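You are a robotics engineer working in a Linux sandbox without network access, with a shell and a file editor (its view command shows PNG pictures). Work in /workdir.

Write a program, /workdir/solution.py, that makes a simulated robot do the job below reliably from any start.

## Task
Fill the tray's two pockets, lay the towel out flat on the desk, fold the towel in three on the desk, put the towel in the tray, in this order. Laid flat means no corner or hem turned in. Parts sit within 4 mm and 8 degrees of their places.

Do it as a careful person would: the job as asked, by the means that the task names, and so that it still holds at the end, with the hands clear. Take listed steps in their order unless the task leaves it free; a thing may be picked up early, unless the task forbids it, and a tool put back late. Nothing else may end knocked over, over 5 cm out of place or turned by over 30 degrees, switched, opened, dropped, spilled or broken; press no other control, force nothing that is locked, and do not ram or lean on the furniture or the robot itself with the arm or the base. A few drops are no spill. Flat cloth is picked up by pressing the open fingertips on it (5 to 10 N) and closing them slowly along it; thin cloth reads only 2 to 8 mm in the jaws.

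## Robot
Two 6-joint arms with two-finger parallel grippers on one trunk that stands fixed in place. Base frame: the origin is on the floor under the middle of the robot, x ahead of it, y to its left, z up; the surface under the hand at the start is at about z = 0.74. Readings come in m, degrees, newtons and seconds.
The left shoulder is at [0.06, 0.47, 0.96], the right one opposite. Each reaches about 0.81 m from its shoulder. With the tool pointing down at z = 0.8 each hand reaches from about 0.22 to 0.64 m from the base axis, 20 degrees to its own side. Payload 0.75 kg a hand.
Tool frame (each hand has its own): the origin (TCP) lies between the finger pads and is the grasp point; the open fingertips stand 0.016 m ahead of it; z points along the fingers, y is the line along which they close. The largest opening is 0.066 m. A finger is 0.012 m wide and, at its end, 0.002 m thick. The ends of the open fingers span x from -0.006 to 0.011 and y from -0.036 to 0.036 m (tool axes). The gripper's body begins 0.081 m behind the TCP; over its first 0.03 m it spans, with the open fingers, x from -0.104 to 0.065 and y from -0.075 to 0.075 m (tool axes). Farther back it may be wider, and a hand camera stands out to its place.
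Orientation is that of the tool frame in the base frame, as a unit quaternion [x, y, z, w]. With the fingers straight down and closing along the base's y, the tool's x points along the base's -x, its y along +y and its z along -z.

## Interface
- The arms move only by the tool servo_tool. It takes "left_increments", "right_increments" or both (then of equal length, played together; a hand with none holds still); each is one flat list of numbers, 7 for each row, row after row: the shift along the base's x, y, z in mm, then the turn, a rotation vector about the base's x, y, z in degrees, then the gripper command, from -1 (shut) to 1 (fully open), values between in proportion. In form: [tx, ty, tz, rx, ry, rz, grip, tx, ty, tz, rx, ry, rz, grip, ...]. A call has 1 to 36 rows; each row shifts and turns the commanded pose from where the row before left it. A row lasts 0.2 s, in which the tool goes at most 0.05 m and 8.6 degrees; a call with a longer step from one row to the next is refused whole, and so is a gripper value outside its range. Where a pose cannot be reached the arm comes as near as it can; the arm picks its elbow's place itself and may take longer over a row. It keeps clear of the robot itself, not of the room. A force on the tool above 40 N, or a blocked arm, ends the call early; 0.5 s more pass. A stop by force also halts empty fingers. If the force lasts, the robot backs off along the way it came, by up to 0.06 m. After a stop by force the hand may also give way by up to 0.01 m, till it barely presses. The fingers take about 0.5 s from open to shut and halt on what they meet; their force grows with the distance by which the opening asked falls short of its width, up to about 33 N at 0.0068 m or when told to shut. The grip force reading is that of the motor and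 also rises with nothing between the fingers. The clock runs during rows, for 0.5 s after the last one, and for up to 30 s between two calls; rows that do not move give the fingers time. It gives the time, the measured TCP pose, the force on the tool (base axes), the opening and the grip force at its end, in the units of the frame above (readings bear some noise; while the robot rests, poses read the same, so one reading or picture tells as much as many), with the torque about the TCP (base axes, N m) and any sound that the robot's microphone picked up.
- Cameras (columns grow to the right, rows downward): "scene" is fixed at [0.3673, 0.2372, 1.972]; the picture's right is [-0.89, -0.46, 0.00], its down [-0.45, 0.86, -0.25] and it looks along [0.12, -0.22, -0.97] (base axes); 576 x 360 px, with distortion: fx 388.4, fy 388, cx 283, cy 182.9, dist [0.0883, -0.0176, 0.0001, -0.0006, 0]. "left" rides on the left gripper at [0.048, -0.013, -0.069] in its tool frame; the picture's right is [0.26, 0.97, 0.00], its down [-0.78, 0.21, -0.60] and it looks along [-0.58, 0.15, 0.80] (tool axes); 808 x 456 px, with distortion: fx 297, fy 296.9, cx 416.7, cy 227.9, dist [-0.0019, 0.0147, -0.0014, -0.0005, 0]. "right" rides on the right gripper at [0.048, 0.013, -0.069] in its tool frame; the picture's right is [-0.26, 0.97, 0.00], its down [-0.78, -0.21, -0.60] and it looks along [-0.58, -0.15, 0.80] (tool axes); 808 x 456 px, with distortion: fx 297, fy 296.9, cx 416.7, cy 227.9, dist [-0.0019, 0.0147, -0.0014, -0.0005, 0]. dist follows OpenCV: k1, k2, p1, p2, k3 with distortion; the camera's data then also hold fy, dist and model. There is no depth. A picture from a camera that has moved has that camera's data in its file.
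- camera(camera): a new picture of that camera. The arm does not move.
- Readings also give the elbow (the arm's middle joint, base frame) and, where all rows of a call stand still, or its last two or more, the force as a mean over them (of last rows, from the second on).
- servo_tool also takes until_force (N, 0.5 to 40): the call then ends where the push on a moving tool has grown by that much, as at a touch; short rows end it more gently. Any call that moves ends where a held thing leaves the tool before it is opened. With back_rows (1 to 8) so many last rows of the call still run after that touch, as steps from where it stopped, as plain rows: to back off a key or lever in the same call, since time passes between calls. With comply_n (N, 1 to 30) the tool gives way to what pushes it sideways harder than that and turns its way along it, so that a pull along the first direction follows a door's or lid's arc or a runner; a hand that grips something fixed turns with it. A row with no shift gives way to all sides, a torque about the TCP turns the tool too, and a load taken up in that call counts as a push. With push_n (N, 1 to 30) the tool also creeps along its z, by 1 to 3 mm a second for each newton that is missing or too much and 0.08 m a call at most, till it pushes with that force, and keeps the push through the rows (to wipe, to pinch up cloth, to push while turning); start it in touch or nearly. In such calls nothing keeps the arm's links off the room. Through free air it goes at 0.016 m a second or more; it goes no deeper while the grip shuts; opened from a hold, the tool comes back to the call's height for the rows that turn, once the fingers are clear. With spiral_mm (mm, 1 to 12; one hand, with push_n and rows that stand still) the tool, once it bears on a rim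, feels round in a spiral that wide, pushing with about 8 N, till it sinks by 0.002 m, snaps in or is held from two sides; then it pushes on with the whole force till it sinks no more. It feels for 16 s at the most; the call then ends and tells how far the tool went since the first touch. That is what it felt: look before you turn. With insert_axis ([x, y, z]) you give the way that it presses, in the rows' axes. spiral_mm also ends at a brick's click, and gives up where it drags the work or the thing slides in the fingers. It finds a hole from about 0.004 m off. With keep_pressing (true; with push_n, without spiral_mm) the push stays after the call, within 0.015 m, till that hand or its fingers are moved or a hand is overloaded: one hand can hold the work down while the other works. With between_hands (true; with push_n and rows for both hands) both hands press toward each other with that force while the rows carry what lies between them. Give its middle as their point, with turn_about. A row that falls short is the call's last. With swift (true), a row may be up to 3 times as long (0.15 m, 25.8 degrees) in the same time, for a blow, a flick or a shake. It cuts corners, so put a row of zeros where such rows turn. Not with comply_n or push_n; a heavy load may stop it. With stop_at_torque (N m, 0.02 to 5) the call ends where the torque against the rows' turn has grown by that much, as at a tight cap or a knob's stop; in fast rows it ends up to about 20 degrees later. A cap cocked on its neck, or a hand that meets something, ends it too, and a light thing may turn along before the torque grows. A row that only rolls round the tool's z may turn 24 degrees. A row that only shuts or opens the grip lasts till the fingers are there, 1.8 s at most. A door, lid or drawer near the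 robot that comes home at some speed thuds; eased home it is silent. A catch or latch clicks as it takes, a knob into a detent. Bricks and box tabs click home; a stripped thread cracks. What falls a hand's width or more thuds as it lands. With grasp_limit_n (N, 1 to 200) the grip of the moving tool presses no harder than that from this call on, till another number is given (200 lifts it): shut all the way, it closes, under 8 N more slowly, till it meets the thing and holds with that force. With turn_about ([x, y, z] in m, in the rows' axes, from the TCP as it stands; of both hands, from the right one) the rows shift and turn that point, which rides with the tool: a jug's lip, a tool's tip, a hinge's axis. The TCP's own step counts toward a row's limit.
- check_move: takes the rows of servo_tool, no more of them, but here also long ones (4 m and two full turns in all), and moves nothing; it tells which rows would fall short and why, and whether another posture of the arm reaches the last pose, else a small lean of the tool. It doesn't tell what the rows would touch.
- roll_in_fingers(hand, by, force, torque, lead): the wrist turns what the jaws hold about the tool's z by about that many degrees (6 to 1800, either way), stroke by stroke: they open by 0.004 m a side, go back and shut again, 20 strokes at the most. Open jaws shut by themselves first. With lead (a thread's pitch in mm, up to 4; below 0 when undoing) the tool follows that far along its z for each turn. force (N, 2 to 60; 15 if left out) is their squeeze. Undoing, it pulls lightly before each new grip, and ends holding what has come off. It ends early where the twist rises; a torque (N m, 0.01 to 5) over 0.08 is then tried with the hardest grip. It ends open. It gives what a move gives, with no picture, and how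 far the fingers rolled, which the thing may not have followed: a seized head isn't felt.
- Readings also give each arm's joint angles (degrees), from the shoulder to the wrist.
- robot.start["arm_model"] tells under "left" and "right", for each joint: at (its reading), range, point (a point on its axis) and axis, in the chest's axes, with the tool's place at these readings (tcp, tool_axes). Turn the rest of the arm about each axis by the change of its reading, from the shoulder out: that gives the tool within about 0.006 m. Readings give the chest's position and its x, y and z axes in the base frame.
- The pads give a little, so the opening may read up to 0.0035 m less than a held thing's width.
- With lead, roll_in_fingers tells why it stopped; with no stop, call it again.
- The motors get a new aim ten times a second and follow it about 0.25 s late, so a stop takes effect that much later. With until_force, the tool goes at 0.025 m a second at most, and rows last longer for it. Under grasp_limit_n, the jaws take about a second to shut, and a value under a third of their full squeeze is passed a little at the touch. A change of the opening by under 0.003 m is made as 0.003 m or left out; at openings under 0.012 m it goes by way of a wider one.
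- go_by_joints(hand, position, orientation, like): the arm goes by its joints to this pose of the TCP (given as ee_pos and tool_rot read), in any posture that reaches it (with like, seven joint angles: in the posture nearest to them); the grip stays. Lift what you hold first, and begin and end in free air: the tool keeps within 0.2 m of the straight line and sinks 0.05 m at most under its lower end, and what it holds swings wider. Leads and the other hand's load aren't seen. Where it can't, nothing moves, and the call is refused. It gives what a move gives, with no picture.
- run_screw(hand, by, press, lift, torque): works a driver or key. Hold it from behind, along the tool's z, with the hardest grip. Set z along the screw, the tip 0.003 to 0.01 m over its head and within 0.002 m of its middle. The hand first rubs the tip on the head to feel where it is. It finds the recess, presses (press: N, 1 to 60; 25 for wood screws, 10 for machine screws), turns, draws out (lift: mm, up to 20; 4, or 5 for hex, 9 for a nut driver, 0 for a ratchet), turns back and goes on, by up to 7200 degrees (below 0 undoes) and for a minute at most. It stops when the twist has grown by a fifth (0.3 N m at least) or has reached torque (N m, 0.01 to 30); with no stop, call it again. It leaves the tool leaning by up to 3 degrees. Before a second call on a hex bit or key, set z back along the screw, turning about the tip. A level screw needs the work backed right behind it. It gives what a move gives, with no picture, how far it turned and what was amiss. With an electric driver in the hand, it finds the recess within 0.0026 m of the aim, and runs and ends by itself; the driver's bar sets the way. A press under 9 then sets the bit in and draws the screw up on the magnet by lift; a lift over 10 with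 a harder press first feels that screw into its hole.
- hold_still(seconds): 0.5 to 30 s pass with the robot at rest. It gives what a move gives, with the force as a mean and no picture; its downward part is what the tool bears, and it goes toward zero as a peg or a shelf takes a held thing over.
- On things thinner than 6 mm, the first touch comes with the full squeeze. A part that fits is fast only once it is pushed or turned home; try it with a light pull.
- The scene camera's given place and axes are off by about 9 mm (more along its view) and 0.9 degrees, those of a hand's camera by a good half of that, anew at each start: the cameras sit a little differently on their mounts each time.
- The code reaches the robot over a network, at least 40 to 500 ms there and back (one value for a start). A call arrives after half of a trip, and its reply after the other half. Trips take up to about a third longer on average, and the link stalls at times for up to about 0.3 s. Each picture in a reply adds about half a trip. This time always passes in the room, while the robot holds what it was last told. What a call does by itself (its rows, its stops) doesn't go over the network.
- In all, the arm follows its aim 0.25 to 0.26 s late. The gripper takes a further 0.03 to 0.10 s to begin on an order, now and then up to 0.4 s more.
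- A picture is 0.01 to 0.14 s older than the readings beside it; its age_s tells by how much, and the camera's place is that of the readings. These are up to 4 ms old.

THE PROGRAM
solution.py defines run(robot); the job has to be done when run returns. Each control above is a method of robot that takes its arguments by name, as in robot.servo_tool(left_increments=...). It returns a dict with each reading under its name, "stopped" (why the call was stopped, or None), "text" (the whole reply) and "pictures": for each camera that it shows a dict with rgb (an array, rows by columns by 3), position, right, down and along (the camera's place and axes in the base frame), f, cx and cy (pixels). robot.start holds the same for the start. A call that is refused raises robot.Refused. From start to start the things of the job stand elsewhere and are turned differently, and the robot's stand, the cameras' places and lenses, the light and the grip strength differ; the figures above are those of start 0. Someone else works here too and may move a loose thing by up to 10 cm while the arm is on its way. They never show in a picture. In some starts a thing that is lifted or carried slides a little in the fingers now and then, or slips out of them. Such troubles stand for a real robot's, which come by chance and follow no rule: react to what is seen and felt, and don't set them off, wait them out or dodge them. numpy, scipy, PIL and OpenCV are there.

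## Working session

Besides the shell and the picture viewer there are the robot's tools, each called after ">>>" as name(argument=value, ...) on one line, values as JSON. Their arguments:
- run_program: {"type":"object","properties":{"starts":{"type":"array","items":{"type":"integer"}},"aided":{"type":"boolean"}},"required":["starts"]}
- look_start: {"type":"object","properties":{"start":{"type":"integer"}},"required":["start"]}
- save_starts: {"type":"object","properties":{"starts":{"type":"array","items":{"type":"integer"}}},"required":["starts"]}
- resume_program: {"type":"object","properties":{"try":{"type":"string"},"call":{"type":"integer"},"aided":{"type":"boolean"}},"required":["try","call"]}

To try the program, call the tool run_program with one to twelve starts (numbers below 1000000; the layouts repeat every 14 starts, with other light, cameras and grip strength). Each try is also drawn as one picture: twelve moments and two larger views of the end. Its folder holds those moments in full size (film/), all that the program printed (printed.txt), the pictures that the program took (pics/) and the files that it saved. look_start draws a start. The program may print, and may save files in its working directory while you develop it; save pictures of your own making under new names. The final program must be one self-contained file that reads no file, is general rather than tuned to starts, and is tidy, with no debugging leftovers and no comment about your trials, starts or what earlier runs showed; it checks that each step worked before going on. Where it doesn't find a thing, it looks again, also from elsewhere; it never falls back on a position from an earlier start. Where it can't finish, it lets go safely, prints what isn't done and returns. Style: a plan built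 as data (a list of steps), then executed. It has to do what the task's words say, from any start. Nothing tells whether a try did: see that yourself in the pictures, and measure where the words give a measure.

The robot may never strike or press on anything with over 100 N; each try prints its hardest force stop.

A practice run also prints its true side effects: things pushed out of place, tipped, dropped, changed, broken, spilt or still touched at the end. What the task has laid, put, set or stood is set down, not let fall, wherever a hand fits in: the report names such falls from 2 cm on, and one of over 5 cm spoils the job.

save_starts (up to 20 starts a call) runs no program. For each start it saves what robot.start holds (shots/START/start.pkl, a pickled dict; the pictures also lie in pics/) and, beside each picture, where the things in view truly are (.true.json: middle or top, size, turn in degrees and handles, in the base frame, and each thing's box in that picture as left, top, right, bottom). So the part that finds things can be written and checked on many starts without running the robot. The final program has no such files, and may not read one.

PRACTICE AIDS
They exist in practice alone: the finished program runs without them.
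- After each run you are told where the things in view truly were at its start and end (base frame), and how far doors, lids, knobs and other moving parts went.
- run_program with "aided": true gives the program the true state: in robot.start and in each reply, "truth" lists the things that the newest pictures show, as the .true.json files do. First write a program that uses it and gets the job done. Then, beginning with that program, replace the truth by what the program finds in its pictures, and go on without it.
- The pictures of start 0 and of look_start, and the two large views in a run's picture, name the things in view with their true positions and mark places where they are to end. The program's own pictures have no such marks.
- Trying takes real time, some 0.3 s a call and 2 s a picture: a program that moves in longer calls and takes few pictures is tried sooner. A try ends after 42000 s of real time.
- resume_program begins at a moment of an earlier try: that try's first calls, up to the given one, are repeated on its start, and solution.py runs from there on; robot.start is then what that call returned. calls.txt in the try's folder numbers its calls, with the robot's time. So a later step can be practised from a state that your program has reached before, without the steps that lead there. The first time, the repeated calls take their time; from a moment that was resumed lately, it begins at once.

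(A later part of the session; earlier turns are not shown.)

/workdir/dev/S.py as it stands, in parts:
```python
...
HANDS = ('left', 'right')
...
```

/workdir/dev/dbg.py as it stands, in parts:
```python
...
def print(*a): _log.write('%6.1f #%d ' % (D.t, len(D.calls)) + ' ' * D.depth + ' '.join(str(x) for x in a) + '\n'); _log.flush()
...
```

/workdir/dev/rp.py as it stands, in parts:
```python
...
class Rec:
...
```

```bash
cd /workdir; cat dev/dbg.py dev/x2.py dev/mk.py dev/rp.py dev/pairs.py dev/lv.py
```

```text
# ======================= development wrapper (not part of the final program)
import pickle, traceback, time as _time, copy as _copy, os as _os
np.set_printoptions(precision=3, suppress=True, linewidth=200)
_log = open('log.txt', 'w')
class D: limit = 520; calls = []; views = []; truth = []; t = 0.0; depth = 0; rig = None; reading = None; stack = []
def print(*a): _log.write('%6.1f #%d ' % (D.t, len(D.calls)) + ' ' * D.depth + ' '.join(str(x) for x in a) + '\n'); _log.flush()
class Recorder:
    def __init__(s, robot): s.robot = robot; s.start = robot.start; s.Refused = robot.Refused
    def call(s, name, kw):
        if D.t > D.limit: raise RuntimeError('time limit')
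        try: r = getattr(s.robot, name)(**kw)
        except s.Refused as e: print('REFUSED', e); D.calls.append((name, kw, 'refused')); raise
        keep = {k: v for k, v in r.items() if k not in ('pictures', 'text')}
        keep['pictures'] = {n: {k: v for k, v in p.items() if k != 'rgb'} for n, p in r.get('pictures', {}).items()}
        D.calls.append((name, kw, keep)); D.t = r.get('time', D.t) or D.t
        if name == 'camera': D.truth = r.get('truth') or []
        else: D.reading = r
        if r.get('stopped'): print('STOPPED', r['stopped'])
        elif 'short' in r.get('text', ''): t = r['text']; i = t.find('short'); print('SHORT', t[max(i - 60, 0):i + 120].replace('\n', ' | '))
        return r
    def servo_tool(s, **kw): return s.call('servo_tool', kw)
    def camera(s, **kw): return s.call('camera', kw)
    def hold_still(s, **kw): return s.call('hold_still', kw)
def true(name): return next((t for t in D.truth if name in t['name']), None)
def brief(x):
    if isinstance(x, Part): return x.name
    if isinstance(x, View): return x.name
    if isinstance(x, (Rig, Outline)): return ''
    if isinstance(x, Placing): return 'P(%s tilt %.1f yaw %.1f sup %.2f)' % ((1000 * x.point).round(1), x.tilt, heading(x.axes[:, 0]), x.support)
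    if isinstance(x, (tuple, list)): return '(' + ', '.join(brief(y) for y in x[:6]) + ')'
    if isinstance(x, dict): return '{' + ', '.join(brief(k) + ':' + brief(y) for k, y in x.items()) + '}'
    if isinstance(x, np.ndarray): return str(x) if x.size < 13 else 'arr'
    if isinstance(x, float): return '%.3f' % x
    return str(x).replace('\n', '')[:160]
def trace(name, after=None, enter=False):
    if name not in globals(): return
    f = globals()[name]
    def g(*a, **k):
        if enter: print('>', name, *map(brief, a))
        D.depth += 1; D.stack.append(name); t0 = _time.process_time()
        try: r = f(*a, **k)
        finally: D.depth -= 1; D.stack.pop()
        if not enter or r is not None or after: print('<', name, *([] if enter else map(brief, a)), '=', brief(r), after(r, *a) if after else '', '' if enter else '[%.1fs]' % (_time.process_time() - t0))
        return r
    globals()[name] = g
    for st in PLAN:
        if st.action is f: st.action = g
def part_truth(r, rig, part, *a):
    t = true(part.name); T = true('gift tray')
    if t is None: return 'not in view'
    s = 'TRUE %s tilt %s yaw %s' % ((1000 * np.array(t['centre'])).round(), t['tilt'], t['yaw'])
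    if T and t['centre'][1] < -0.2: s += ' pocket off %s' % (1000 * ((np.array(t['centre'][:2]) - T['centre'][:2]) @ turn(0, 0, T['yaw'] + 90)[:2, :2] - part.pocket)).round(1)
    return s
def tray_truth(r, rig, *a):
    T = true('gift tray'); return 'tray %s desk %s TRUE %s' % (rig.model.tray, rig.model.desk, T and (T['centre'], T['yaw']))
def towel_truth(*a):
    t = true('towel')
    return t and 'TOWEL open %s top %s %s' % (t['lies_open'], t['top_z'], np.array(t['own_corners']).round(3).tolist())
_look = Rig.look
def look(rig, name):
    v = _look(rig, name); m = rig.model
    D.views.append(dict(call=len(D.calls), name=name, width=v.width, state=m.state.copy(), cov=m.cov.astype(np.float32), gain=dict(m.gain), mount=m.mount, stack=list(D.stack),
                        arms={h: (a.pose.copy(), a.joints.copy(), a.jaw, a.width) for h, a in rig.arms.items()}, parts={p.name: (q.point, q.axes) for p, q in rig.parts.items()}))
    return v
Rig.look = look
_settle = Rig.settle
def settle(rig, hand, pose, *a):
    n = len(D.calls); _settle(rig, hand, pose, *a); e = rig.arms[hand].measured - pose
    print('settle', len(D.calls) - n, (1000 * e[:3]).round(1), e[3:].round(1))
Rig.settle = settle
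for n in ('bring', 'insert', 'find', 'pick', 'set_down', 'stand_up', 'free_hands'): trace(n, enter=True)
trace('survey', tray_truth, True); trace('sight', part_truth); trace('refit_tray', tray_truth)
trace('regard_grip', lambda r, rig, part, grip: 'room %s ' % brief(in_room(rig.arms['right'].tool, r[0])) + 'est off %s ' % (1000 * (rig.model.to_tray(in_room(rig.arms['right'].tool, r[0]).point) - part.pocket)).round(1) + part_truth(r, rig, part))
def outline_text(o):
    if not o.found: return 'none'
    L, W, st = o.measures(); b = o.box()
    return 'area %.2f c %s L %s W %s stray %.0f guess %.0f flat %s corners %s' % (o.area / TOWEL_LENGTH / TOWEL_WIDTH, o.centre, (1000 * L).round(), (1000 * W).round(), 1000 * st, 1000 * o.guesswork, o.is_flat,
        ' '.join('(%.0f,%.0f a%.0f b%.0f)' % (*(1000 * c.point), c.angle, 1000 * c.bluntness) for e in b.values() for c in e.values()))
_oinit = Outline.__init__
def oinit(o, model, views, *a):
    _oinit(o, model, views, *a)
    if 'find' in D.stack: return
    print('outline', [v.name for v in views], outline_text(o)); print('   ', towel_truth())
    best = np.zeros(MAP.xy.shape[:2]); im = np.zeros(MAP.xy.shape[:2] + (3,), np.float32)
    for v in views:
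        rgb, seen = from_above(v, MAP, o.z); w = seen / norm(MAP.points(o.z) - v.camera.place) ** 3 * (v.camera.place[2] - o.z)
        im[w > best] = rgb[w > best]; best = np.maximum(best, w)
    im = np.clip(im, 0, 255).astype(np.uint8)[..., ::-1].copy()
    for p in o.rim[::3]: i = np.round(MAP.index(p)).astype(int); im[i[0], i[1]] = (255, 255, 255)
    t = true('towel')
    for k, c in enumerate(t['own_corners'] if t else []):
        i = MAP.index(c); cv2.circle(im, (int(round(i[1])), int(round(i[0]))), 2, (0, 0, 255) if c[2] < 0.755 else (255, 0, 255), -1)
    D.pic = ('o%03d_%s.png' % (len(D.calls), (D.stack or ['x'])[0]), im); cv2.imwrite(*D.pic)
Outline.__init__ = oinit
def after_shut(r, rig, pinches):
    name, im = D.pic
    for hand, p in pinches.items():
        a = axes_of(p.pose)
        for s in (-1, 1):
            e = [MAP.index(p.pose[:3] + a @ vec(x, s * p.opening / 2, 0.0155)) for x in (0, 0.01)]
            cv2.line(im, *[(int(round(i[1])), int(round(i[0]))) for i in e], (0, 255, 255), 1)
    cv2.imwrite(name, im)
    return ' '.join('%s w %.1f' % (h, 1000 * rig.arms[h].width) for h in pinches)
_shut = shut_on_cloth
def shut_on_cloth(rig, pinches):
    for h, p in pinches.items(): print('pressed', h, rig.arms[h].pose, 'deeper %.1f' % (1000 * (p.pose - rig.arms[h].pose)[2]), 'miss', (1000 * (rig.arms[h].measured - rig.arms[h].pose)[:3]).round(1), 'F', D.reading[h + '_ft_force'])
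    r = _shut(rig, pinches); print('shut', r, after_shut(r, rig, pinches), 'span %.3f' % span_of(rig)); return r
def with_look(name, cams):
    f = globals()[name]
    def g(rig, *a, **k):
        r = f(rig, *a, **k)
        for c in cams: rig.look(c)
        print('after', name, brief(r), towel_truth(), {h: (x.measured[:3].round(3).tolist(), x.width) for h, x in rig.arms.items()})
        return r
    globals()[name] = g
for n in ('take_corner', 'take_tail', 'take_neighbour', 'spread', 'flatten', 'fold_near_third', 'fold_far_third', 'stow', 'haul', 'lay_aside', 'lay_away', 'lay_toward'): trace(n, enter=True)
_run = run
def run(robot):
    try: _run(Recorder(robot))
    except Exception: print(traceback.format_exc())
    st = {k: v for k, v in robot.start.items() if k != 'pictures'}
    pickle.dump(dict(calls=D.calls, views=D.views, start=st), open('log.pkl', 'wb'))
import random as _r
_v = _r.SystemRandom().choice([dict(roll=12, turn=-90), dict(roll=12, turn=90), dict(roll=3, turn=-90)])
STOW.update(_v); print('STOW', STOW)
_go = Rig.go
def go(rig, ways, *a, **k):
    _go(rig, ways, *a, **k)
    if D.stack[-1:] == ['stow'] and rig.arms['right'].jaw == 0 and 'right' in ways:
        rig.look('left'); rig.look('right'); rig.look('scene'); print('stow at', rig.arms['right'].pose, 'w %.1f' % (1000 * rig.arms['right'].width), towel_truth())
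Rig.go = go
_stow = stow
def stow2(rig):
    old = PARKED['left']; PARKED['left'] = leaning((0.47, 0.2, 0.92), -90, 40)
    try: _stow(rig)
    finally: PARKED['left'] = old
    print('tray rim', rig.model.to_tray(rig.towel.rim).min(0), rig.model.to_tray(rig.towel.rim).max(0))
    for part in (JAR, SOAP): print('seated', is_seated(rig, part, sight(rig, part, rig.towel.views[0])))
for st in PLAN:
    if st.action is _stow: st.action = stow2
def lenient(f):
    def g(rig):
        try: f(rig)
        except Trouble as e:
            if 'askew' not in str(e): raise
            print('IGNORED', e)
    return g
for st in PLAN:
    if st.aim.startswith('fold'): st.action = lenient(st.action)
import glob,sys
def source():
    return ''.join(open(f).read() for f in sorted(glob.glob('/workdir/dev/src/[a-z]_*.py')))
def build():
    open('/workdir/dev/S.py','w').write(source())
if __name__=='__main__':
    build()
    if len(sys.argv)>1:
        extra=''.join(open('/workdir/dev/'+f).read() for f in sys.argv[1:] if f!='final')
        open('/workdir/solution.py','w').write(source()+extra)
        compile(source()+extra,'solution.py','exec')
# replay helpers: recorded calls + pictures of a run
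import pickle,glob,json,cv2,numpy as np,sys,os,copy
sys.path.insert(0,'/workdir/dev')
import mk; mk.build()
from S import *
import S
np.set_printoptions(precision=3,suppress=True,linewidth=200)
class Rec:
    def __init__(s,run):
        s.dir='/workdir/runs/'+run; L=pickle.load(open(s.dir+'/log.pkl','rb')); s.calls=L['calls']; s.views=L['views']
        files=sorted(glob.glob(s.dir+'/pics/*.png'),key=lambda f:int(os.path.basename(f).split('_')[0]))
        s.start=dict(L['start']); s.start['pictures']={}
        for f in files[:3]:
            n=f[:-4].split('_')[-1]; p=json.load(open(f[:-4]+'.json')); p['rgb']=cv2.imread(f)[...,::-1]; s.start['pictures'][n]=p
        s.files=dict(zip([k for k,c in enumerate(s.calls) if c[0]=='camera'],files[3:])); s.k=0
    class Refused(Exception): pass
    def reply(s,k):
        r=dict(s.calls[k][2])
        if k in s.files:
            n=s.calls[k][1]['camera']; assert n in s.files[k]
            r['pictures']={n:dict(r['pictures'][n],rgb=cv2.imread(s.files[k])[...,::-1])}
        return r
    def next(s,name):
        assert s.calls[s.k][0]==name,(s.k,name); s.k+=1; return s.reply(s.k-1)
    def servo_tool(s,**k): return s.next('servo_tool')
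    def camera(s,**k): return s.next('camera')
    def hold_still(s,**k): return s.next('hold_still')
    def model_at(s,v):
        m=Model(s.start); m.state=v['state'].copy(); m.cov=v['cov'].astype(float); m.cov=(m.cov+m.cov.T)/2+1e-11*np.eye(len(m.cov)); m.gain=dict(v['gain']); return m
    def view(s,call,m=None):
        "view whose camera call has number `call` (1-based, as in log.txt)"
        v=next(v for v in s.views if v['call']==call); m=m or s.model_at(v)
        return m,m.view(v["name"],s.reply(call-1)["pictures"][v["name"]],*((v["arms"][v["name"]][1],v["width"]) if v["name"] in HANDS else ()))
    def truth(s,call,name): return next((t for t in s.calls[call-1][2].get('truth') or [] if name in t['name']),None)
# pairs.py run starts...: last take_corner picture, last take_tail picture, first take_neighbour picture, first flatten picture of each attempt
import sys,glob,cv2,numpy as np,os,itertools
run=sys.argv[1]; rows=[]
def load(f,s):
    im=cv2.imread(f)[20:330,130:500]; im=im[::-1,::-1].copy(); im=cv2.resize(im,None,fx=0.75,fy=0.75,interpolation=cv2.INTER_AREA)
    cv2.putText(im,s+' '+os.path.basename(f)[1:-4].replace('take_',''),(3,14),0,0.5,(0,255,255),1); return im
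for s in sys.argv[2:]:
    fs=sorted(glob.glob(f'/workdir/runs/{run}_start{s}/o*.png'))
    gs=[(k,list(g)) for k,g in itertools.groupby(fs,lambda f:os.path.basename(f)[5:-4])]
    for i,(k,g) in enumerate(gs):
        if k=='take_neighbour':
            r=[load(gs[i-2][1][-1],s),load(gs[i-1][1][-1],s),load(g[0],s)]
            r.append(load(gs[i+1][1][0],s) if i+1<len(gs) and gs[i+1][0]=='flatten' else r[0]*0); rows.append(np.hstack(r))
if len(rows)%2: rows.append(rows[0]*0)
cv2.imwrite('/workdir/dev/v.png',np.vstack([np.hstack(rows[i:i+2]) for i in range(0,len(rows),2)]))
# lv.py run_dir [from-pattern]: compact log
import sys,re
t=open(sys.argv[1]+'/log.txt').read().split('Traceback')[0].splitlines()
pat=sys.argv[2] if len(sys.argv)>2 else '> take_corner'
k=next((i for i,l in enumerate(t) if pat in l),len(t))
for l in t[k:]:
    if 'outline' in l or l.split()[2:3]==['TOWEL'] or '> free' in l: continue
    l=re.sub(r'\s+',' ',l); l=re.sub(r'; the commanded pose.*','',l); l=l.replace('the force on the tool ','').replace('(the readings are from after the stop)','')
    l=re.sub(r" \{'left.*",'',l)
    print(l[:200])
```

```bash
cd /workdir; python3 dev/pairs.py 015 45 46 47 48 51 53; python3 -c "
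import cv2; print(cv2.imread('dev/v.png').shape)"
```

```text
(2320, 2224, 3)
```

View /workdir/dev/v.png

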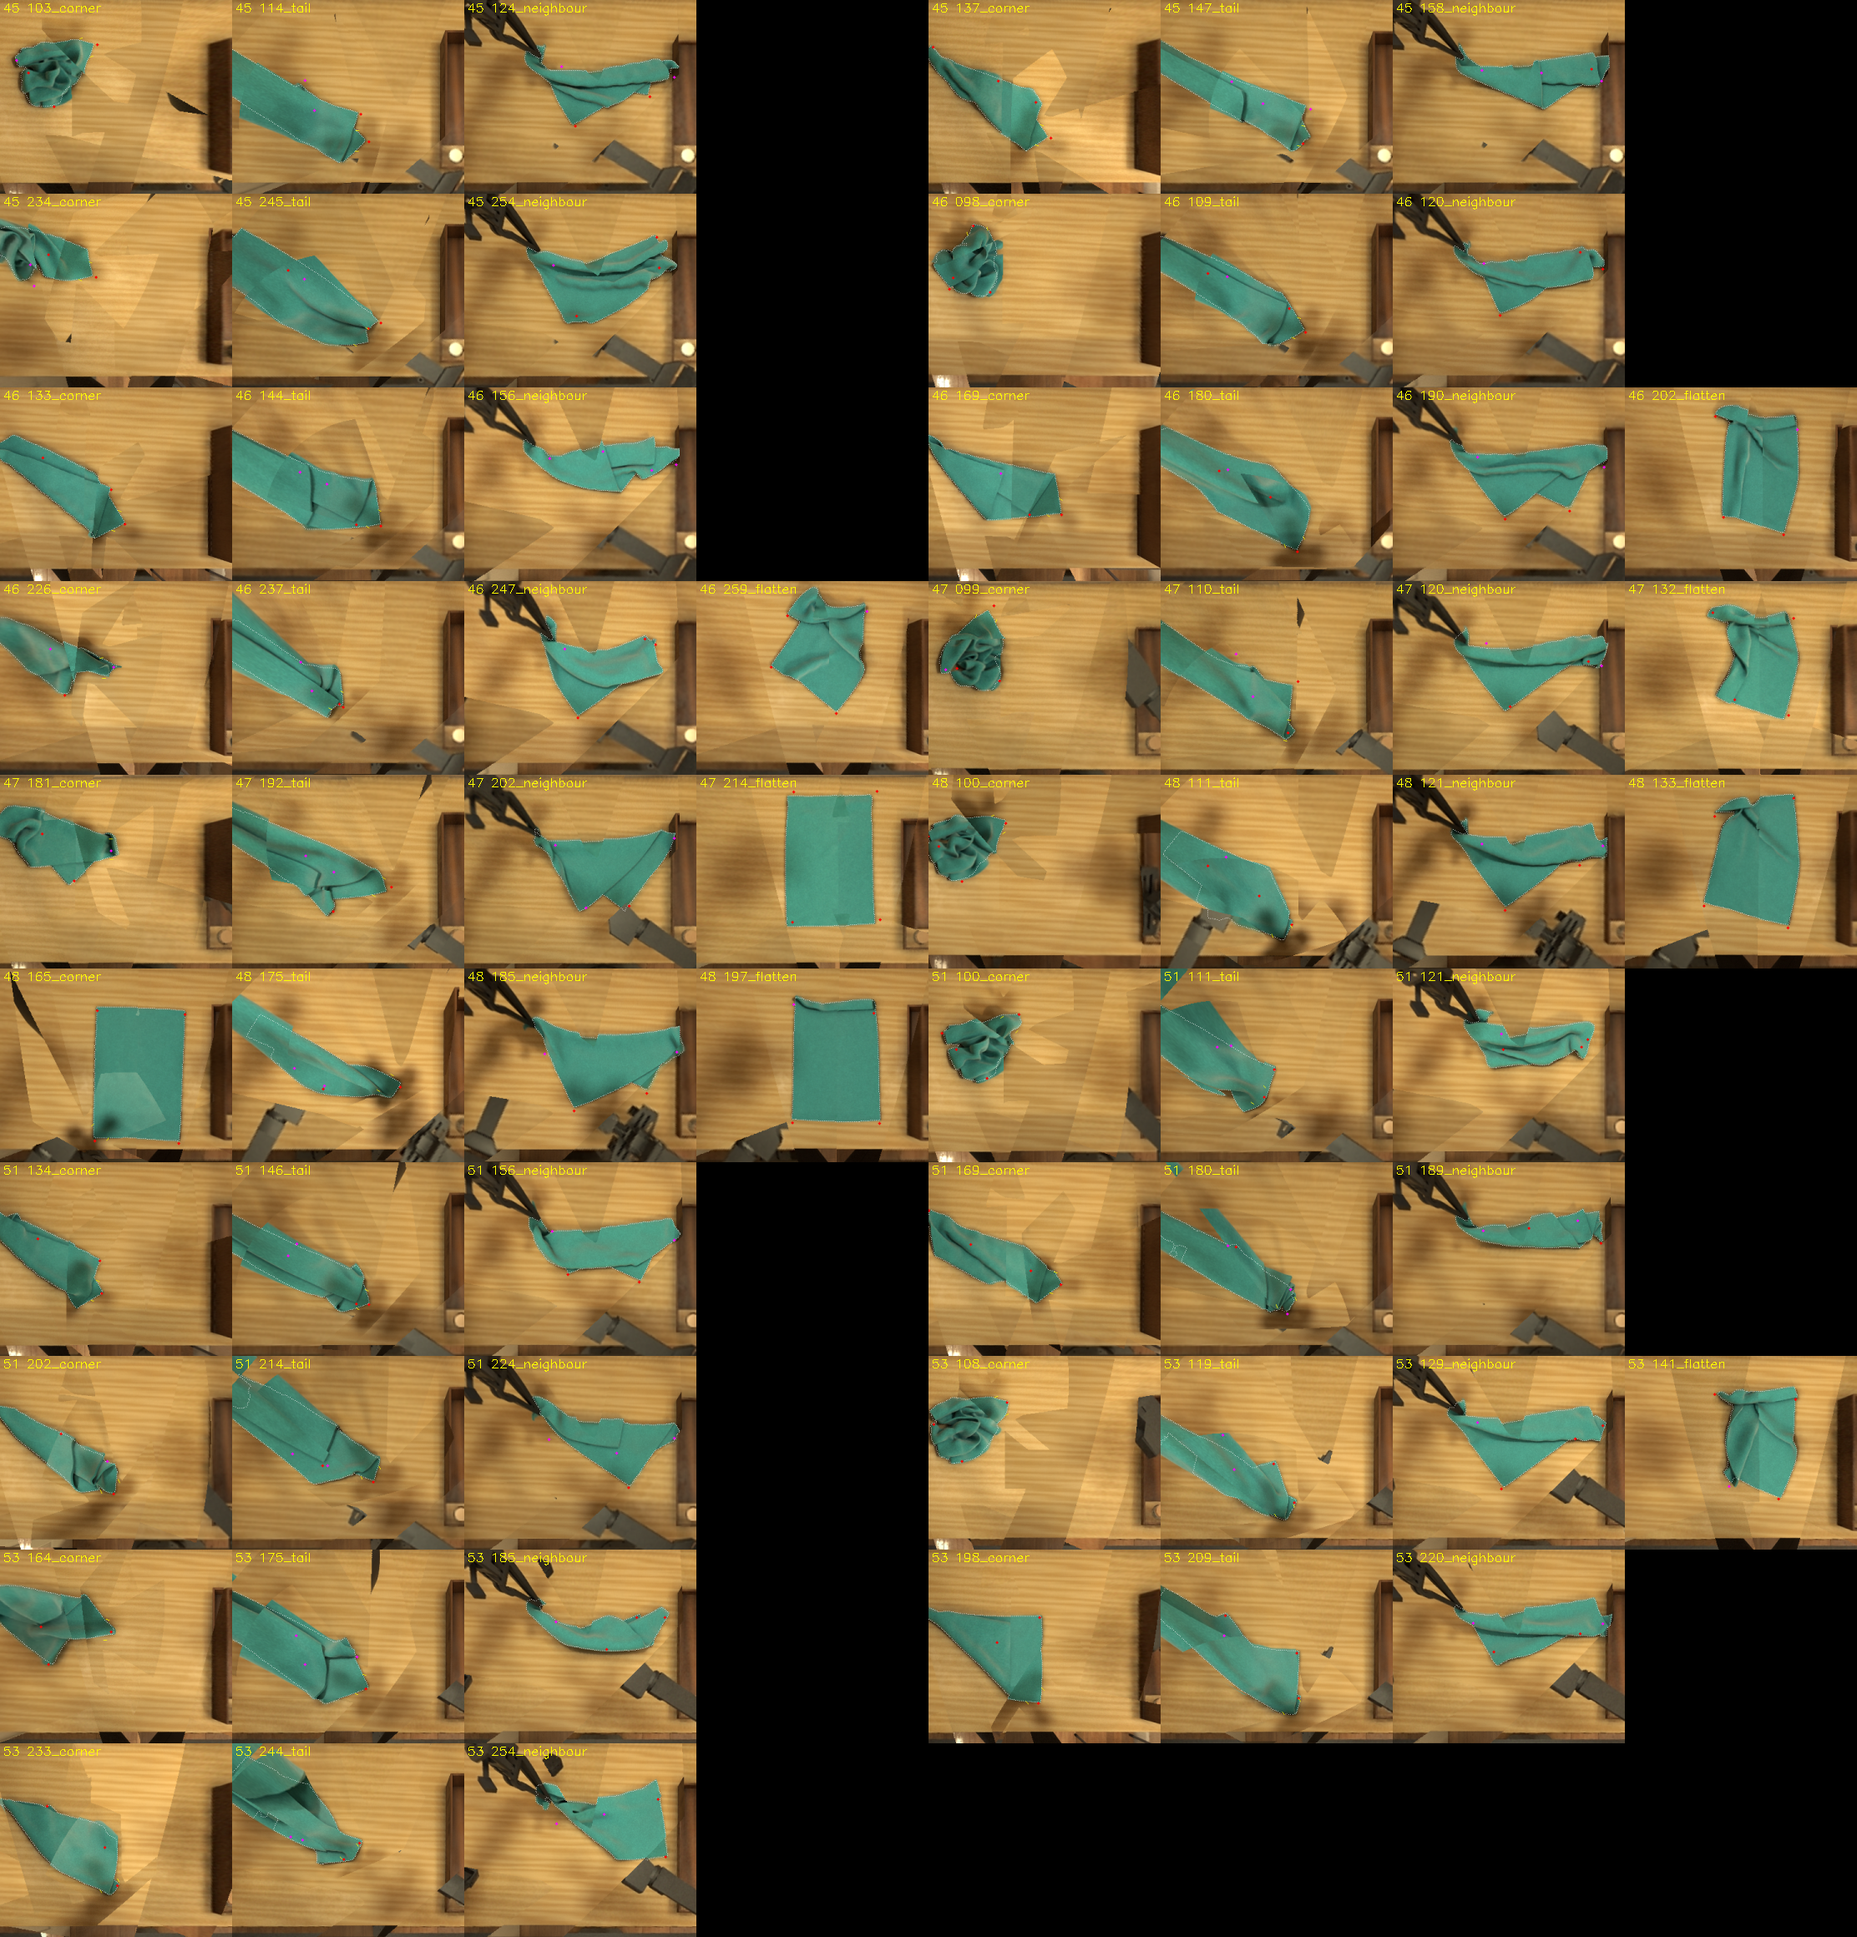

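```bash
cd /workdir; cat > dev/t27.py <<'E'
from rp import *
import re
for s in range(45,57):
    R=Rec('015_start%d'%s); prev={h:99 for h in HANDS}
    for k,(n,kw,r) in enumerate(R.calls):
        if n!='servo_tool' or r=='refused': continue
        for h in HANDS:
            q=r[h+'_joint angles']; q3=q[3] if len(q)==7 else q[2]
            if q3<25 and prev[h]>=25:
                print(s,k+1,h,'prev',np.round(pq[h]),'now',np.round(q),np.round(r[h+'_ee_pos'],3),r['stopped'], len(kw.get(h+'_increments',[]))//7)
            prev[h]=q3
        pq={h:r[h+'_joint angles'] for h in HANDS}
E
cd dev; cat t26.py; python3 t27.py
```

```text
from rp import *
def show(run,a,b,hand):
    R=Rec(run)
    for k in range(a,b+1):
        n,kw,r=R.calls[k-1]
        if n!='servo_tool': continue
        print(k,{x[0]:len(y)//7 for x,y in kw.items()},np.array(r[hand+'_ee_pos']),'q',np.array(r[hand+'_joint angles']),'F',r[hand+'_ft_force'],r['stopped'] and r['stopped'][:40])
show('015_start47',147,168,'left'); print(); show('015_start45',183,192,'left'); print(); show('015_start47',124,128,'left');  show('015_start47',124,128,'right')
45 108 left prev [ 25.  63.   0.  41.  15.  58. -42.] now [56. 34.  0. 13. -4. 62.  2.] [ 0.417 -0.043  1.318] None 22
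45 141 left prev [ 54.  41.   0.  80.  -2.  59. -49.] now [69. 32.  0. 23. -5. 47.  3.] [ 0.302 -0.136  1.308] None 25
45 175 left prev [ 51.  46.   0.  72.  -1.  63. -66.] now [68. 37.  0. 10. -5. 58.  2.] [ 0.314 -0.12   1.311] None 33
45 239 left prev [ 35.  58.   0.  47.  -2.  75. -86.] now [46. 41.  0. 17. -4. 98.  1.] [0.473 0.063 1.123] None 36
46 174 left prev [ 52.  54.   0.  56.  -1.  73. -75.] now [68. 37.  0. 13. -4. 56.  3.] [ 0.313 -0.126  1.304] None 33
46 196 right prev [ 60.  63.   0.  41. -13.  62.  36.] now [ 46.  32.   0.  15.  12. 112. -39.] [ 0.38  -0.088  1.207] None 26
46 231 left prev [ 39.  61.   0.  42.  -2.  81. -42.] now [68. 32.  0. 22. -3. 51.  2.] [ 0.312 -0.124  1.308] None 28
46 253 right prev [ 61.  63.   0.  41. -12.  68.  45.] now [ 46.  31.   0.  15.  12. 112. -39.] [ 0.373 -0.085  1.21 ] None 26
47 104 left prev [20. 67.  0. 32. -1. 64. 10.] now [32. 44.  0. 15.  2. 86.  3.] [0.581 0.129 1.124] None 24
47 126 left prev [ 24.  51.   0.  58.  28.  62. -14.] now [ 44.  34.   0.  15.  13. 106. -35.] [0.406 0.074 1.197] None 26
47 126 right prev [ 62.  62.   0.  43. -23.  60.  46.] now [ 47.  31.   0.  16.   4. 109. -41.] [ 0.397 -0.092  1.212] None 26
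47 148 left prev [44. 51.  0. 61.  2. 68.  2.] now [52. 42.  0. 16.  2. 99.  2.] [0.41  0.012 1.117] None 25
47 175 left prev [ 35.  58.   0.  26.   4.  91. -46.] now [ 35.  55.   0.  16.   4. 100. -46.] [0.538 0.118 0.979] None 7
47 186 left prev [ 34.  67.   0.  31.  17.  72. -54.] now [46. 46.  0. 15.  2. 83. -3.] [0.497 0.008 1.112] None 22
47 208 left prev [ 25.  52.   0.  57.  28.  62. -14.] now [ 43.  33.   0.  16.  13. 107. -36.] [0.407 0.084 1.2  ] None 26
47 208 right prev [ 61.  62.   0.  42. -17.  67.  43.] now [ 46.  28.   0.  20.   4. 108. -42.] [ 0.399 -0.106  1.216] None 26
47 220 left prev [ 48.  29.   0. 103.   9.  36. -44.] now [ 26.  56.   0.  14.  25.  32. -71.] [0.721 0.102 1.155] None 23
47 267 right prev [57. 30.  0. 39. -1. 99. 57.] now [ 16.  41.   0.  24.  -6.  95. -77.] [ 0.624 -0.335  1.089] None 19
55 155 left prev [47. 58.  0. 48. -4. 75. 81.] now [68. 32.  0. 21.  0. 50. -5.] [ 0.301 -0.128  1.315] None 33
55 177 right prev [ 54.  65.   0.  37. -17.  68.  50.] now [ 46.  32.   0.  18.   9. 107. -39.] [ 0.394 -0.077  1.195] None 26
56 121 left prev [34. 48.  0. 67.  4. 66. 84.] now [65. 30.  0. 24.  8. 50. -4.] [ 0.307 -0.121  1.315] None 36
```

```bash
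cd /workdir; grep -n "#124\|#125" runs/015_start45/log.txt | cut -c1-330; grep -n "#120\|#121" runs/015_start46/log.txt | cut -c1-330; python3 dev/lv.py runs/015_start47 | sed -n 1,60p
```

```text
60: 211.8 #124  outline ['right', 'scene'] area 0.42 c [0.52  0.009] L [271.  52.] W [487. 340.] stray 51 guess 4 flat False corners (395,97 a90 b5) (538,-212 a176 b2) (625,240 a105 b2) (578,-245 a65 b5)
61: 211.8 #124      TOWEL open 0.36 top 0.824 [[0.542, -0.232, 0.774], [0.481, -0.154, 0.743], [0.576, 0.129, 0.803], [0.385, 0.084, 0.743]]
62: 211.8 #124 Could not take a neighbouring corner: the towel offers no hold where one is needed.
63: 211.8 #124 > free_hands 
64: 213.6 #125  > lay_aside  left
58: 209.1 #120  outline ['right', 'scene'] area 0.43 c [ 0.533 -0.005] L [253.  82.] W [459. 317.] stray 50 guess 4 flat False corners (412,99 a92 b5) (520,-199 a177 b229) (620,243 a118 b2) (600,-215 a42 b47)
59: 209.1 #120      TOWEL open 0.37 top 0.816 [[0.547, -0.232, 0.748], [0.602, -0.16, 0.753], [0.567, 0.148, 0.801], [0.4, 0.096, 0.744]]
60: 209.1 #120 Could not take a neighbouring corner: the towel offers no hold where one is needed.
61: 209.1 #120 > free_hands 
62: 210.7 #121  > lay_aside  left
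 139.3 #93 > take_corner 
 151.9 #101 pressed left [ 0.669 0.256 0.753 -13.638 17.492 -4.244] deeper 4.0 miss [-1.7 2.1 6.7] F [-9.1, 3.8, 7.2]
 155.6 #102 shut True left w 4.6 span 0.475
 155.6 #102 > take_tail 
 161.4 #104 SHORT as far as the arm can: row 8 (row 8: the arm is stretched; short by 0.012 m and 1.0 degrees) | right_ee_pos: [0.2709, -0.5054, 1.0919] | right_tool_rot: [-0.011, 0.992, -0.073, -0.10
 174.8 #112 pressed right [ 0.313 0.04 0.753 79.144 0. 0. ] deeper 3.5 miss [ 0.9 -0.5 6.9] F [-1.5, -2.6, 9.5]
 178.9 #113 shut True right w 8.0 span 0.329
 178.9 #113 > take_neighbour 
 197.2 #124 pressed right [ 0.403 0.074 0.753 20.707 20.579 7.779] deeper 4.0 miss [0.8 0.6 6.5] F [-5.1, -8.8, 7.3]
 207.3 #125 shut True right w 4.5 span 0.179
 207.3 #125 > spread 
 211.6 #126 SHORT row 18 (row 18: joint 3 at its end (1 is at the shoulder); short by 0.022 m and 5.0 degrees) | right_ee_pos: [0.3969, -0.0925, 1.2124] | right_tool_rot: [0.691, -0.69, -0.037, -0.212
 211.6 #126 > lay_away 0.194
 216.9 #128 > flatten 
 218.9 #132 Could not lay the towel flat: the towel does not lie flat.
 221.6 #134 > take_corner 
 222.8 #138 > haul 
 236.5 #146 pressed left [ 0.438 0.098 0.752 -44.537 0. 0. ] deeper 23.1 miss [0.3 2.1 6.7] F [-5.6, 6.4, 11.3]
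 239.8 #147 shut True left w 8.3 span 0.681
 239.8 #147 > lay_aside left
 242.1 #148 SHORT as far as the arm can: row 8 (row 8: the arm is stretched; short by 0.008 m and 1.0 degrees) | right_ee_pos: [0.2688, -0.5036, 1.0913] | right_tool_rot: [-0.01, 0.991, -0.08, -0.102]
 252.5 #151 STOPPED stopped in row 14 (left hand): passed its limit at 58 N 
 252.5 #151 Could not take a corner of the towel: stopped in row 14 (left hand): passed its limit at 58 N 
 255.2 #153 > take_corner 
 263.8 #160 STOPPED stopped in row 9 (left hand): the arm was blocked
 264.8 #161 SHORT row 2 (row 2: joint 2, 3 at its end (1 is at the shoulder); short by 0.042 m and 1.0 degrees) | right_ee_pos: [0.4657, -0.1929, 1.0491] | right_tool_rot: [0.716, -0.697, 0.011, -0.04
 264.8 #164 > haul 
 270.1 #166 SHORT n: row 2 (row 2: joint 3 at its end (1 is at the shoulder); short by 0.008 m and 4.0 degrees) | right_ee_pos: [0.2717, -0.5013, 1.0873] | right_tool_rot: [-0.012, 0.992, -0.078, -0.1
 270.8 #167 SHORT n: row 1 (row 1: joint 3 at its end (1 is at the shoulder); short by 0.012 m and 6.0 degrees) | right_ee_pos: [0.2716, -0.5014, 1.0872] | right_tool_rot: [-0.012, 0.992, -0.078, -0.1
 271.8 #168 SHORT n: row 2 (row 2: joint 3 at its end (1 is at the shoulder); short by 0.004 m and 0.0 degrees) | right_ee_pos: [0.2715, -0.5014, 1.0872] | right_tool_rot: [-0.012, 0.991, -0.078, -0.1
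 275.6 #172 pressed left [ 0.53 0.133 0.884 -84.16 3.884 -4.602] deeper -108.2 miss [ 3. -1. 13.1] F [8.3, -6.0, 4.7]
 278.6 #173 SHORT s far as the arm can: row 11 (row 11: the arm is stretched; short by 0.011 m and 0.0 degrees) | right_ee_pos: [0.2711, -0.5015, 1.0872] | right_tool_rot: [-0.011, 0.991, -0.078, -0.1
 282.0 #175 shut False left w 29.4 span 0.680
 293.4 #183 pressed left [ 0.55 0.084 0.753 -87.856 0.674 -17.987] deeper 4.0 miss [-3.2 2.5 10.9] F [-9.7, 7.0, 9.9]
 296.6 #184 shut True left w 6.1 span 0.322
 296.6 #184 > take_tail 
 302.4 #186 SHORT as far as the arm can: row 8 (row 8: the arm is stretched; short by 0.03 m and 4.0 degrees) | right_ee_pos: [0.2709, -0.5039, 1.0921] | right_tool_rot: [-0.015, 0.991, -0.078, -0.104
 315.0 #194 pressed right [ 0.433 -0.025 0.752 59.591 0. 0. ] deeper 4.0 miss [ 0.4 -0.4 5.2] F [-8.6, -11.5, 9.9]
 319.6 #195 shut True right w 4.2 span 0.320
 319.6 #195 > take_neighbour 
 337.9 #206 pressed right [ 0.388 0.059 0.753 19.685 13.182 4.716] deeper 4.0 miss [ 1.2 -0.3 6. ] F [-6.7, -10.9, 8.2]
 346.5 #207 shut True right w 8.2 span 0.196
 346.5 #207 > spread 
 350.6 #208 SHORT s far as the arm can: row 18 (row 18: the arm is stretched; short by 0.019 m and 4.0 degrees) | right_ee_pos: [0.3994, -0.1055, 1.2157] | right_tool_rot: [-0.69, 0.692, 0.032, 0.208]
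 350.6 #208 > lay_away 0.211
 356.1 #210 > flatten 
 364.1 #218 pressed left [ 0.317 0.127 0.757 -90. 5. -12. ] deeper 0.0 miss [0.1 4.6 2.6] F [-3.7, 7.3, 14.2]
 364.1 #218 pressed right [ 0.323 -0.11 0.757 94.231 4.101 12.336] deeper 0.0 miss [-2.4 -3.3 2.2] F [-4.9, -8.3, 13.2]
 367.1 #219 shut True left w 5.8 right w 4.0 span 0.239
 372.4 #220 > lay_toward 0.237 0.280
 381.3 #226 > fold_near_third 
 387.6 #230 pressed left [ 0.285 0.111 0.757 -86.661 5.691 -11.688] deeper 0.0 miss [-1.1 3.9 2.8] F [-5.2, 9.2, 18.5]
 387.6 #230 pressed right [ 0.281 -0.115 0.757 89.268 5.153 11.935] deeper 0.0 miss [-1.3 -4.6 2. ] F [-3.8, -6.1, 15.5]
 391.1 #231 shut True left w 4.2 right w 4.3 span 0.232
 400.5 #239 > fold_far_third 
 407.2 #244 pressed left [ 0.535 0.11 0.753 -90. -5. -12. ] deeper 4.0 miss [-7.4 3.5 6.2] F [-9.4, 6.0, 8.8]
 407.2 #244 pressed right [ 0.532 -0.125 0.753 87.192 -4.406 12.231] deeper 3.2 miss [-0.2 -0.3 5.8] F [-15.5, -9.7, 12.0]
 410.7 #245 shut True left w 5.4 right w 4.2 span 0.236
 418.4 #251 > stow 
 427.0 #254 < refit_tray right = True tray [ 0.432 -0.32 0.084] desk [[ 0.186 -0.47 ]
```

```bash
cd /workdir; python3 dev/lv.py runs/015_start48 '> stow' | cut -c1-260; ls runs/015_start48/pics | tail -32; ls runs/015_start48 | grep -v '^o'; grep -h SHORT runs/015*/log.txt | sed 's/.*row [0-9]*: //; s/|.*//' | sed 's/short by.*//' | sort | uniq -c; cat dev/sm.py
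```

```text
 446.2 #247 > stow 
 455.3 #250 < refit_tray right = True tray [ 0.454 -0.337 -0.013] desk [[ 0.21 -0.486]
 [ 0.806 0.505]] TRUE ([0.445, -0.335, 0.757], -90.0) [0.2s]
 464.5 #255 pressed right [ 0.347 -0.126 0.758 -0.202 0.011 3. ] deeper 5.2 miss [ 0.3 -1. 3.4] F [-1.0, -2.2, 10.7]
 467.5 #259 stow at [ 0.347 -0.102 0.803 -0.202 0.011 3. ] w 11.1 TOWEL open 0.3 top 0.81 [[0.372, -0.12, 0.8], [0.386, 0.118, 0.756], [0.27, 0.123, 0.771], [0.282, -0.136, 0.805]]
 467.5 #259 shut True right w 11.1 span 0.351
 470.4 #263 stow at [ 0.347 -0.022 1.103 -0.202 7.025 13.945] w 10.8 TOWEL open 0.09 top 1.117 [[0.387, -0.033, 1.107], [0.367, 0.001, 0.846], [0.242, 0.031, 0.872], [0.287, -0.046, 1.108]]
 475.6 #267 stow at [ 0.634 -0.337 1.09 -90.013 27.283 6.298] w 9.9 TOWEL open 0.09 top 1.101 [[0.605, -0.38, 1.07], [0.642, -0.341, 0.831], [0.654, -0.211, 0.87], [0.583, -0.291, 1.093]]
 480.9 #271 stow at [ 0.384 -0.337 0.784 -90.013 -12. 0.003] w 8.5 TOWEL open 0.32 top 0.819 [[0.342, -0.38, 0.786], [0.594, -0.351, 0.759], [0.579, -0.236, 0.783], [0.34, -0.294, 0.819]]
 485.7 #274 < refit_tray right = True tray [ 0.454 -0.337 -0.07 ] desk [[ 0.21 -0.486]
 [ 0.806 0.505]] TRUE ([0.445, -0.335, 0.757], -90.0) [0.2s]
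 485.7 #275 tray rim [-0.146 -0.087] [0.158 0.097]
 485.7 #275 < sight jar right = P([ 291. -289.8 775.7] tilt 3.0 yaw 90.0 sup 0.32) TRUE [ 285. -288. 778.] tilt 0 yaw 158.0 pocket off [ 1. -1.] [3.6s]
 485.7 #275 seated True
 485.7 #275 < sight soap right = P([ 292.1 -376. 773.9] tilt 2.5 yaw 89.9 sup 0.77) TRUE [ 284. -374. 770.] tilt 0 yaw -90.0 pocket off [-0. -1.] [0.6s]
 485.7 #275 seated True
 494.7 #276 Done.
284_right.json
284_right.png
286_right.json
286_right.png
291_left.json
291_left.png
292_right.json
292_right.png
293_scene.json
293_scene.png
295_left.json
295_left.png
296_right.json
296_right.png
297_scene.json
297_scene.png
299_left.json
299_left.png
300_right.json
300_right.png
301_scene.json
301_scene.png
303_left.json
303_left.png
304_right.json
304_right.png
305_scene.json
305_scene.png
308_right.json
308_right.png
309_scene.json
309_scene.png
calls.txt
film
film.png
log.pkl
log.txt
pics
printed.txt
solution.py
      1 joint 2, 3 at its end (1 is at the shoulder); 
      4 joint 3 at its end (1 is at the shoulder); 
      9 joint 3, 5 at its end (1 is at the shoulder); 
     12 the arm is stretched; 
# sm.py cols scale files...: plain montage
import sys,cv2,numpy as np
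cols=int(sys.argv[1]); sc=float(sys.argv[2]); ims=[]
for f in sys.argv[3:]:
    im=cv2.imread(f); im=cv2.resize(im,(int(808*sc),int(456*sc)),interpolation=cv2.INTER_AREA)
    cv2.putText(im,f.split('start')[-1][:-4].replace('/pics/',' '),(3,14),0,0.5,(0,255,255),1); ims.append(im)
while len(ims)%cols: ims.append(ims[0]*0)
cv2.imwrite('/workdir/dev/v.png',np.vstack([np.hstack(ims[i:i+cols]) for i in range(0,len(ims),cols)]))
```

```bash
cd /workdir; P=runs/015_start48/pics; python3 dev/sm.py 2 1 $P/291_left.png $P/292_right.png $P/295_left.png $P/296_right.png $P/299_left.png $P/300_right.png $P/303_left.png $P/308_right.png; grep "SHORT" runs/015*/log.txt | grep "3, 5" | cut -c1-120
```

```text
runs/015_start45/log.txt: 368.1 #188   SHORT row 1 (row 1: joint 3, 5 at its end (1 is at the shoulder); short by 0.009 
runs/015_start45/log.txt: 369.0 #189   SHORT row 1 (row 1: joint 3, 5 at its end (1 is at the shoulder); short by 0.023 
runs/015_start45/log.txt: 371.2 #190   SHORT row 3 (row 3: joint 3, 5 at its end (1 is at the shoulder); short by 0.034 
runs/015_start45/log.txt: 374.6 #193  SHORT row 2 (row 2: joint 3, 5 at its end (1 is at the shoulder); short by 0.032 m
runs/015_start45/log.txt: 376.8 #197  SHORT row 2 (row 2: joint 3, 5 at its end (1 is at the shoulder); short by 0.036 m
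runs/015_start45/log.txt: 378.6 #199  SHORT row 1 (row 1: joint 3, 5 at its end (1 is at the shoulder); short by 0.039 m
runs/015_start45/log.txt: 380.8 #201  SHORT row 2 (row 2: joint 3, 5 at its end (1 is at the shoulder); short by 0.006 m
runs/015_start45/log.txt: 381.8 #202  SHORT row 2 (row 2: joint 3, 5 at its end (1 is at the shoulder); short by 0.005 m
runs/015_start45/log.txt: 383.9 #204  SHORT row 2 (row 2: joint 3, 5 at its end (1 is at the shoulder); short by 0.005 m
```

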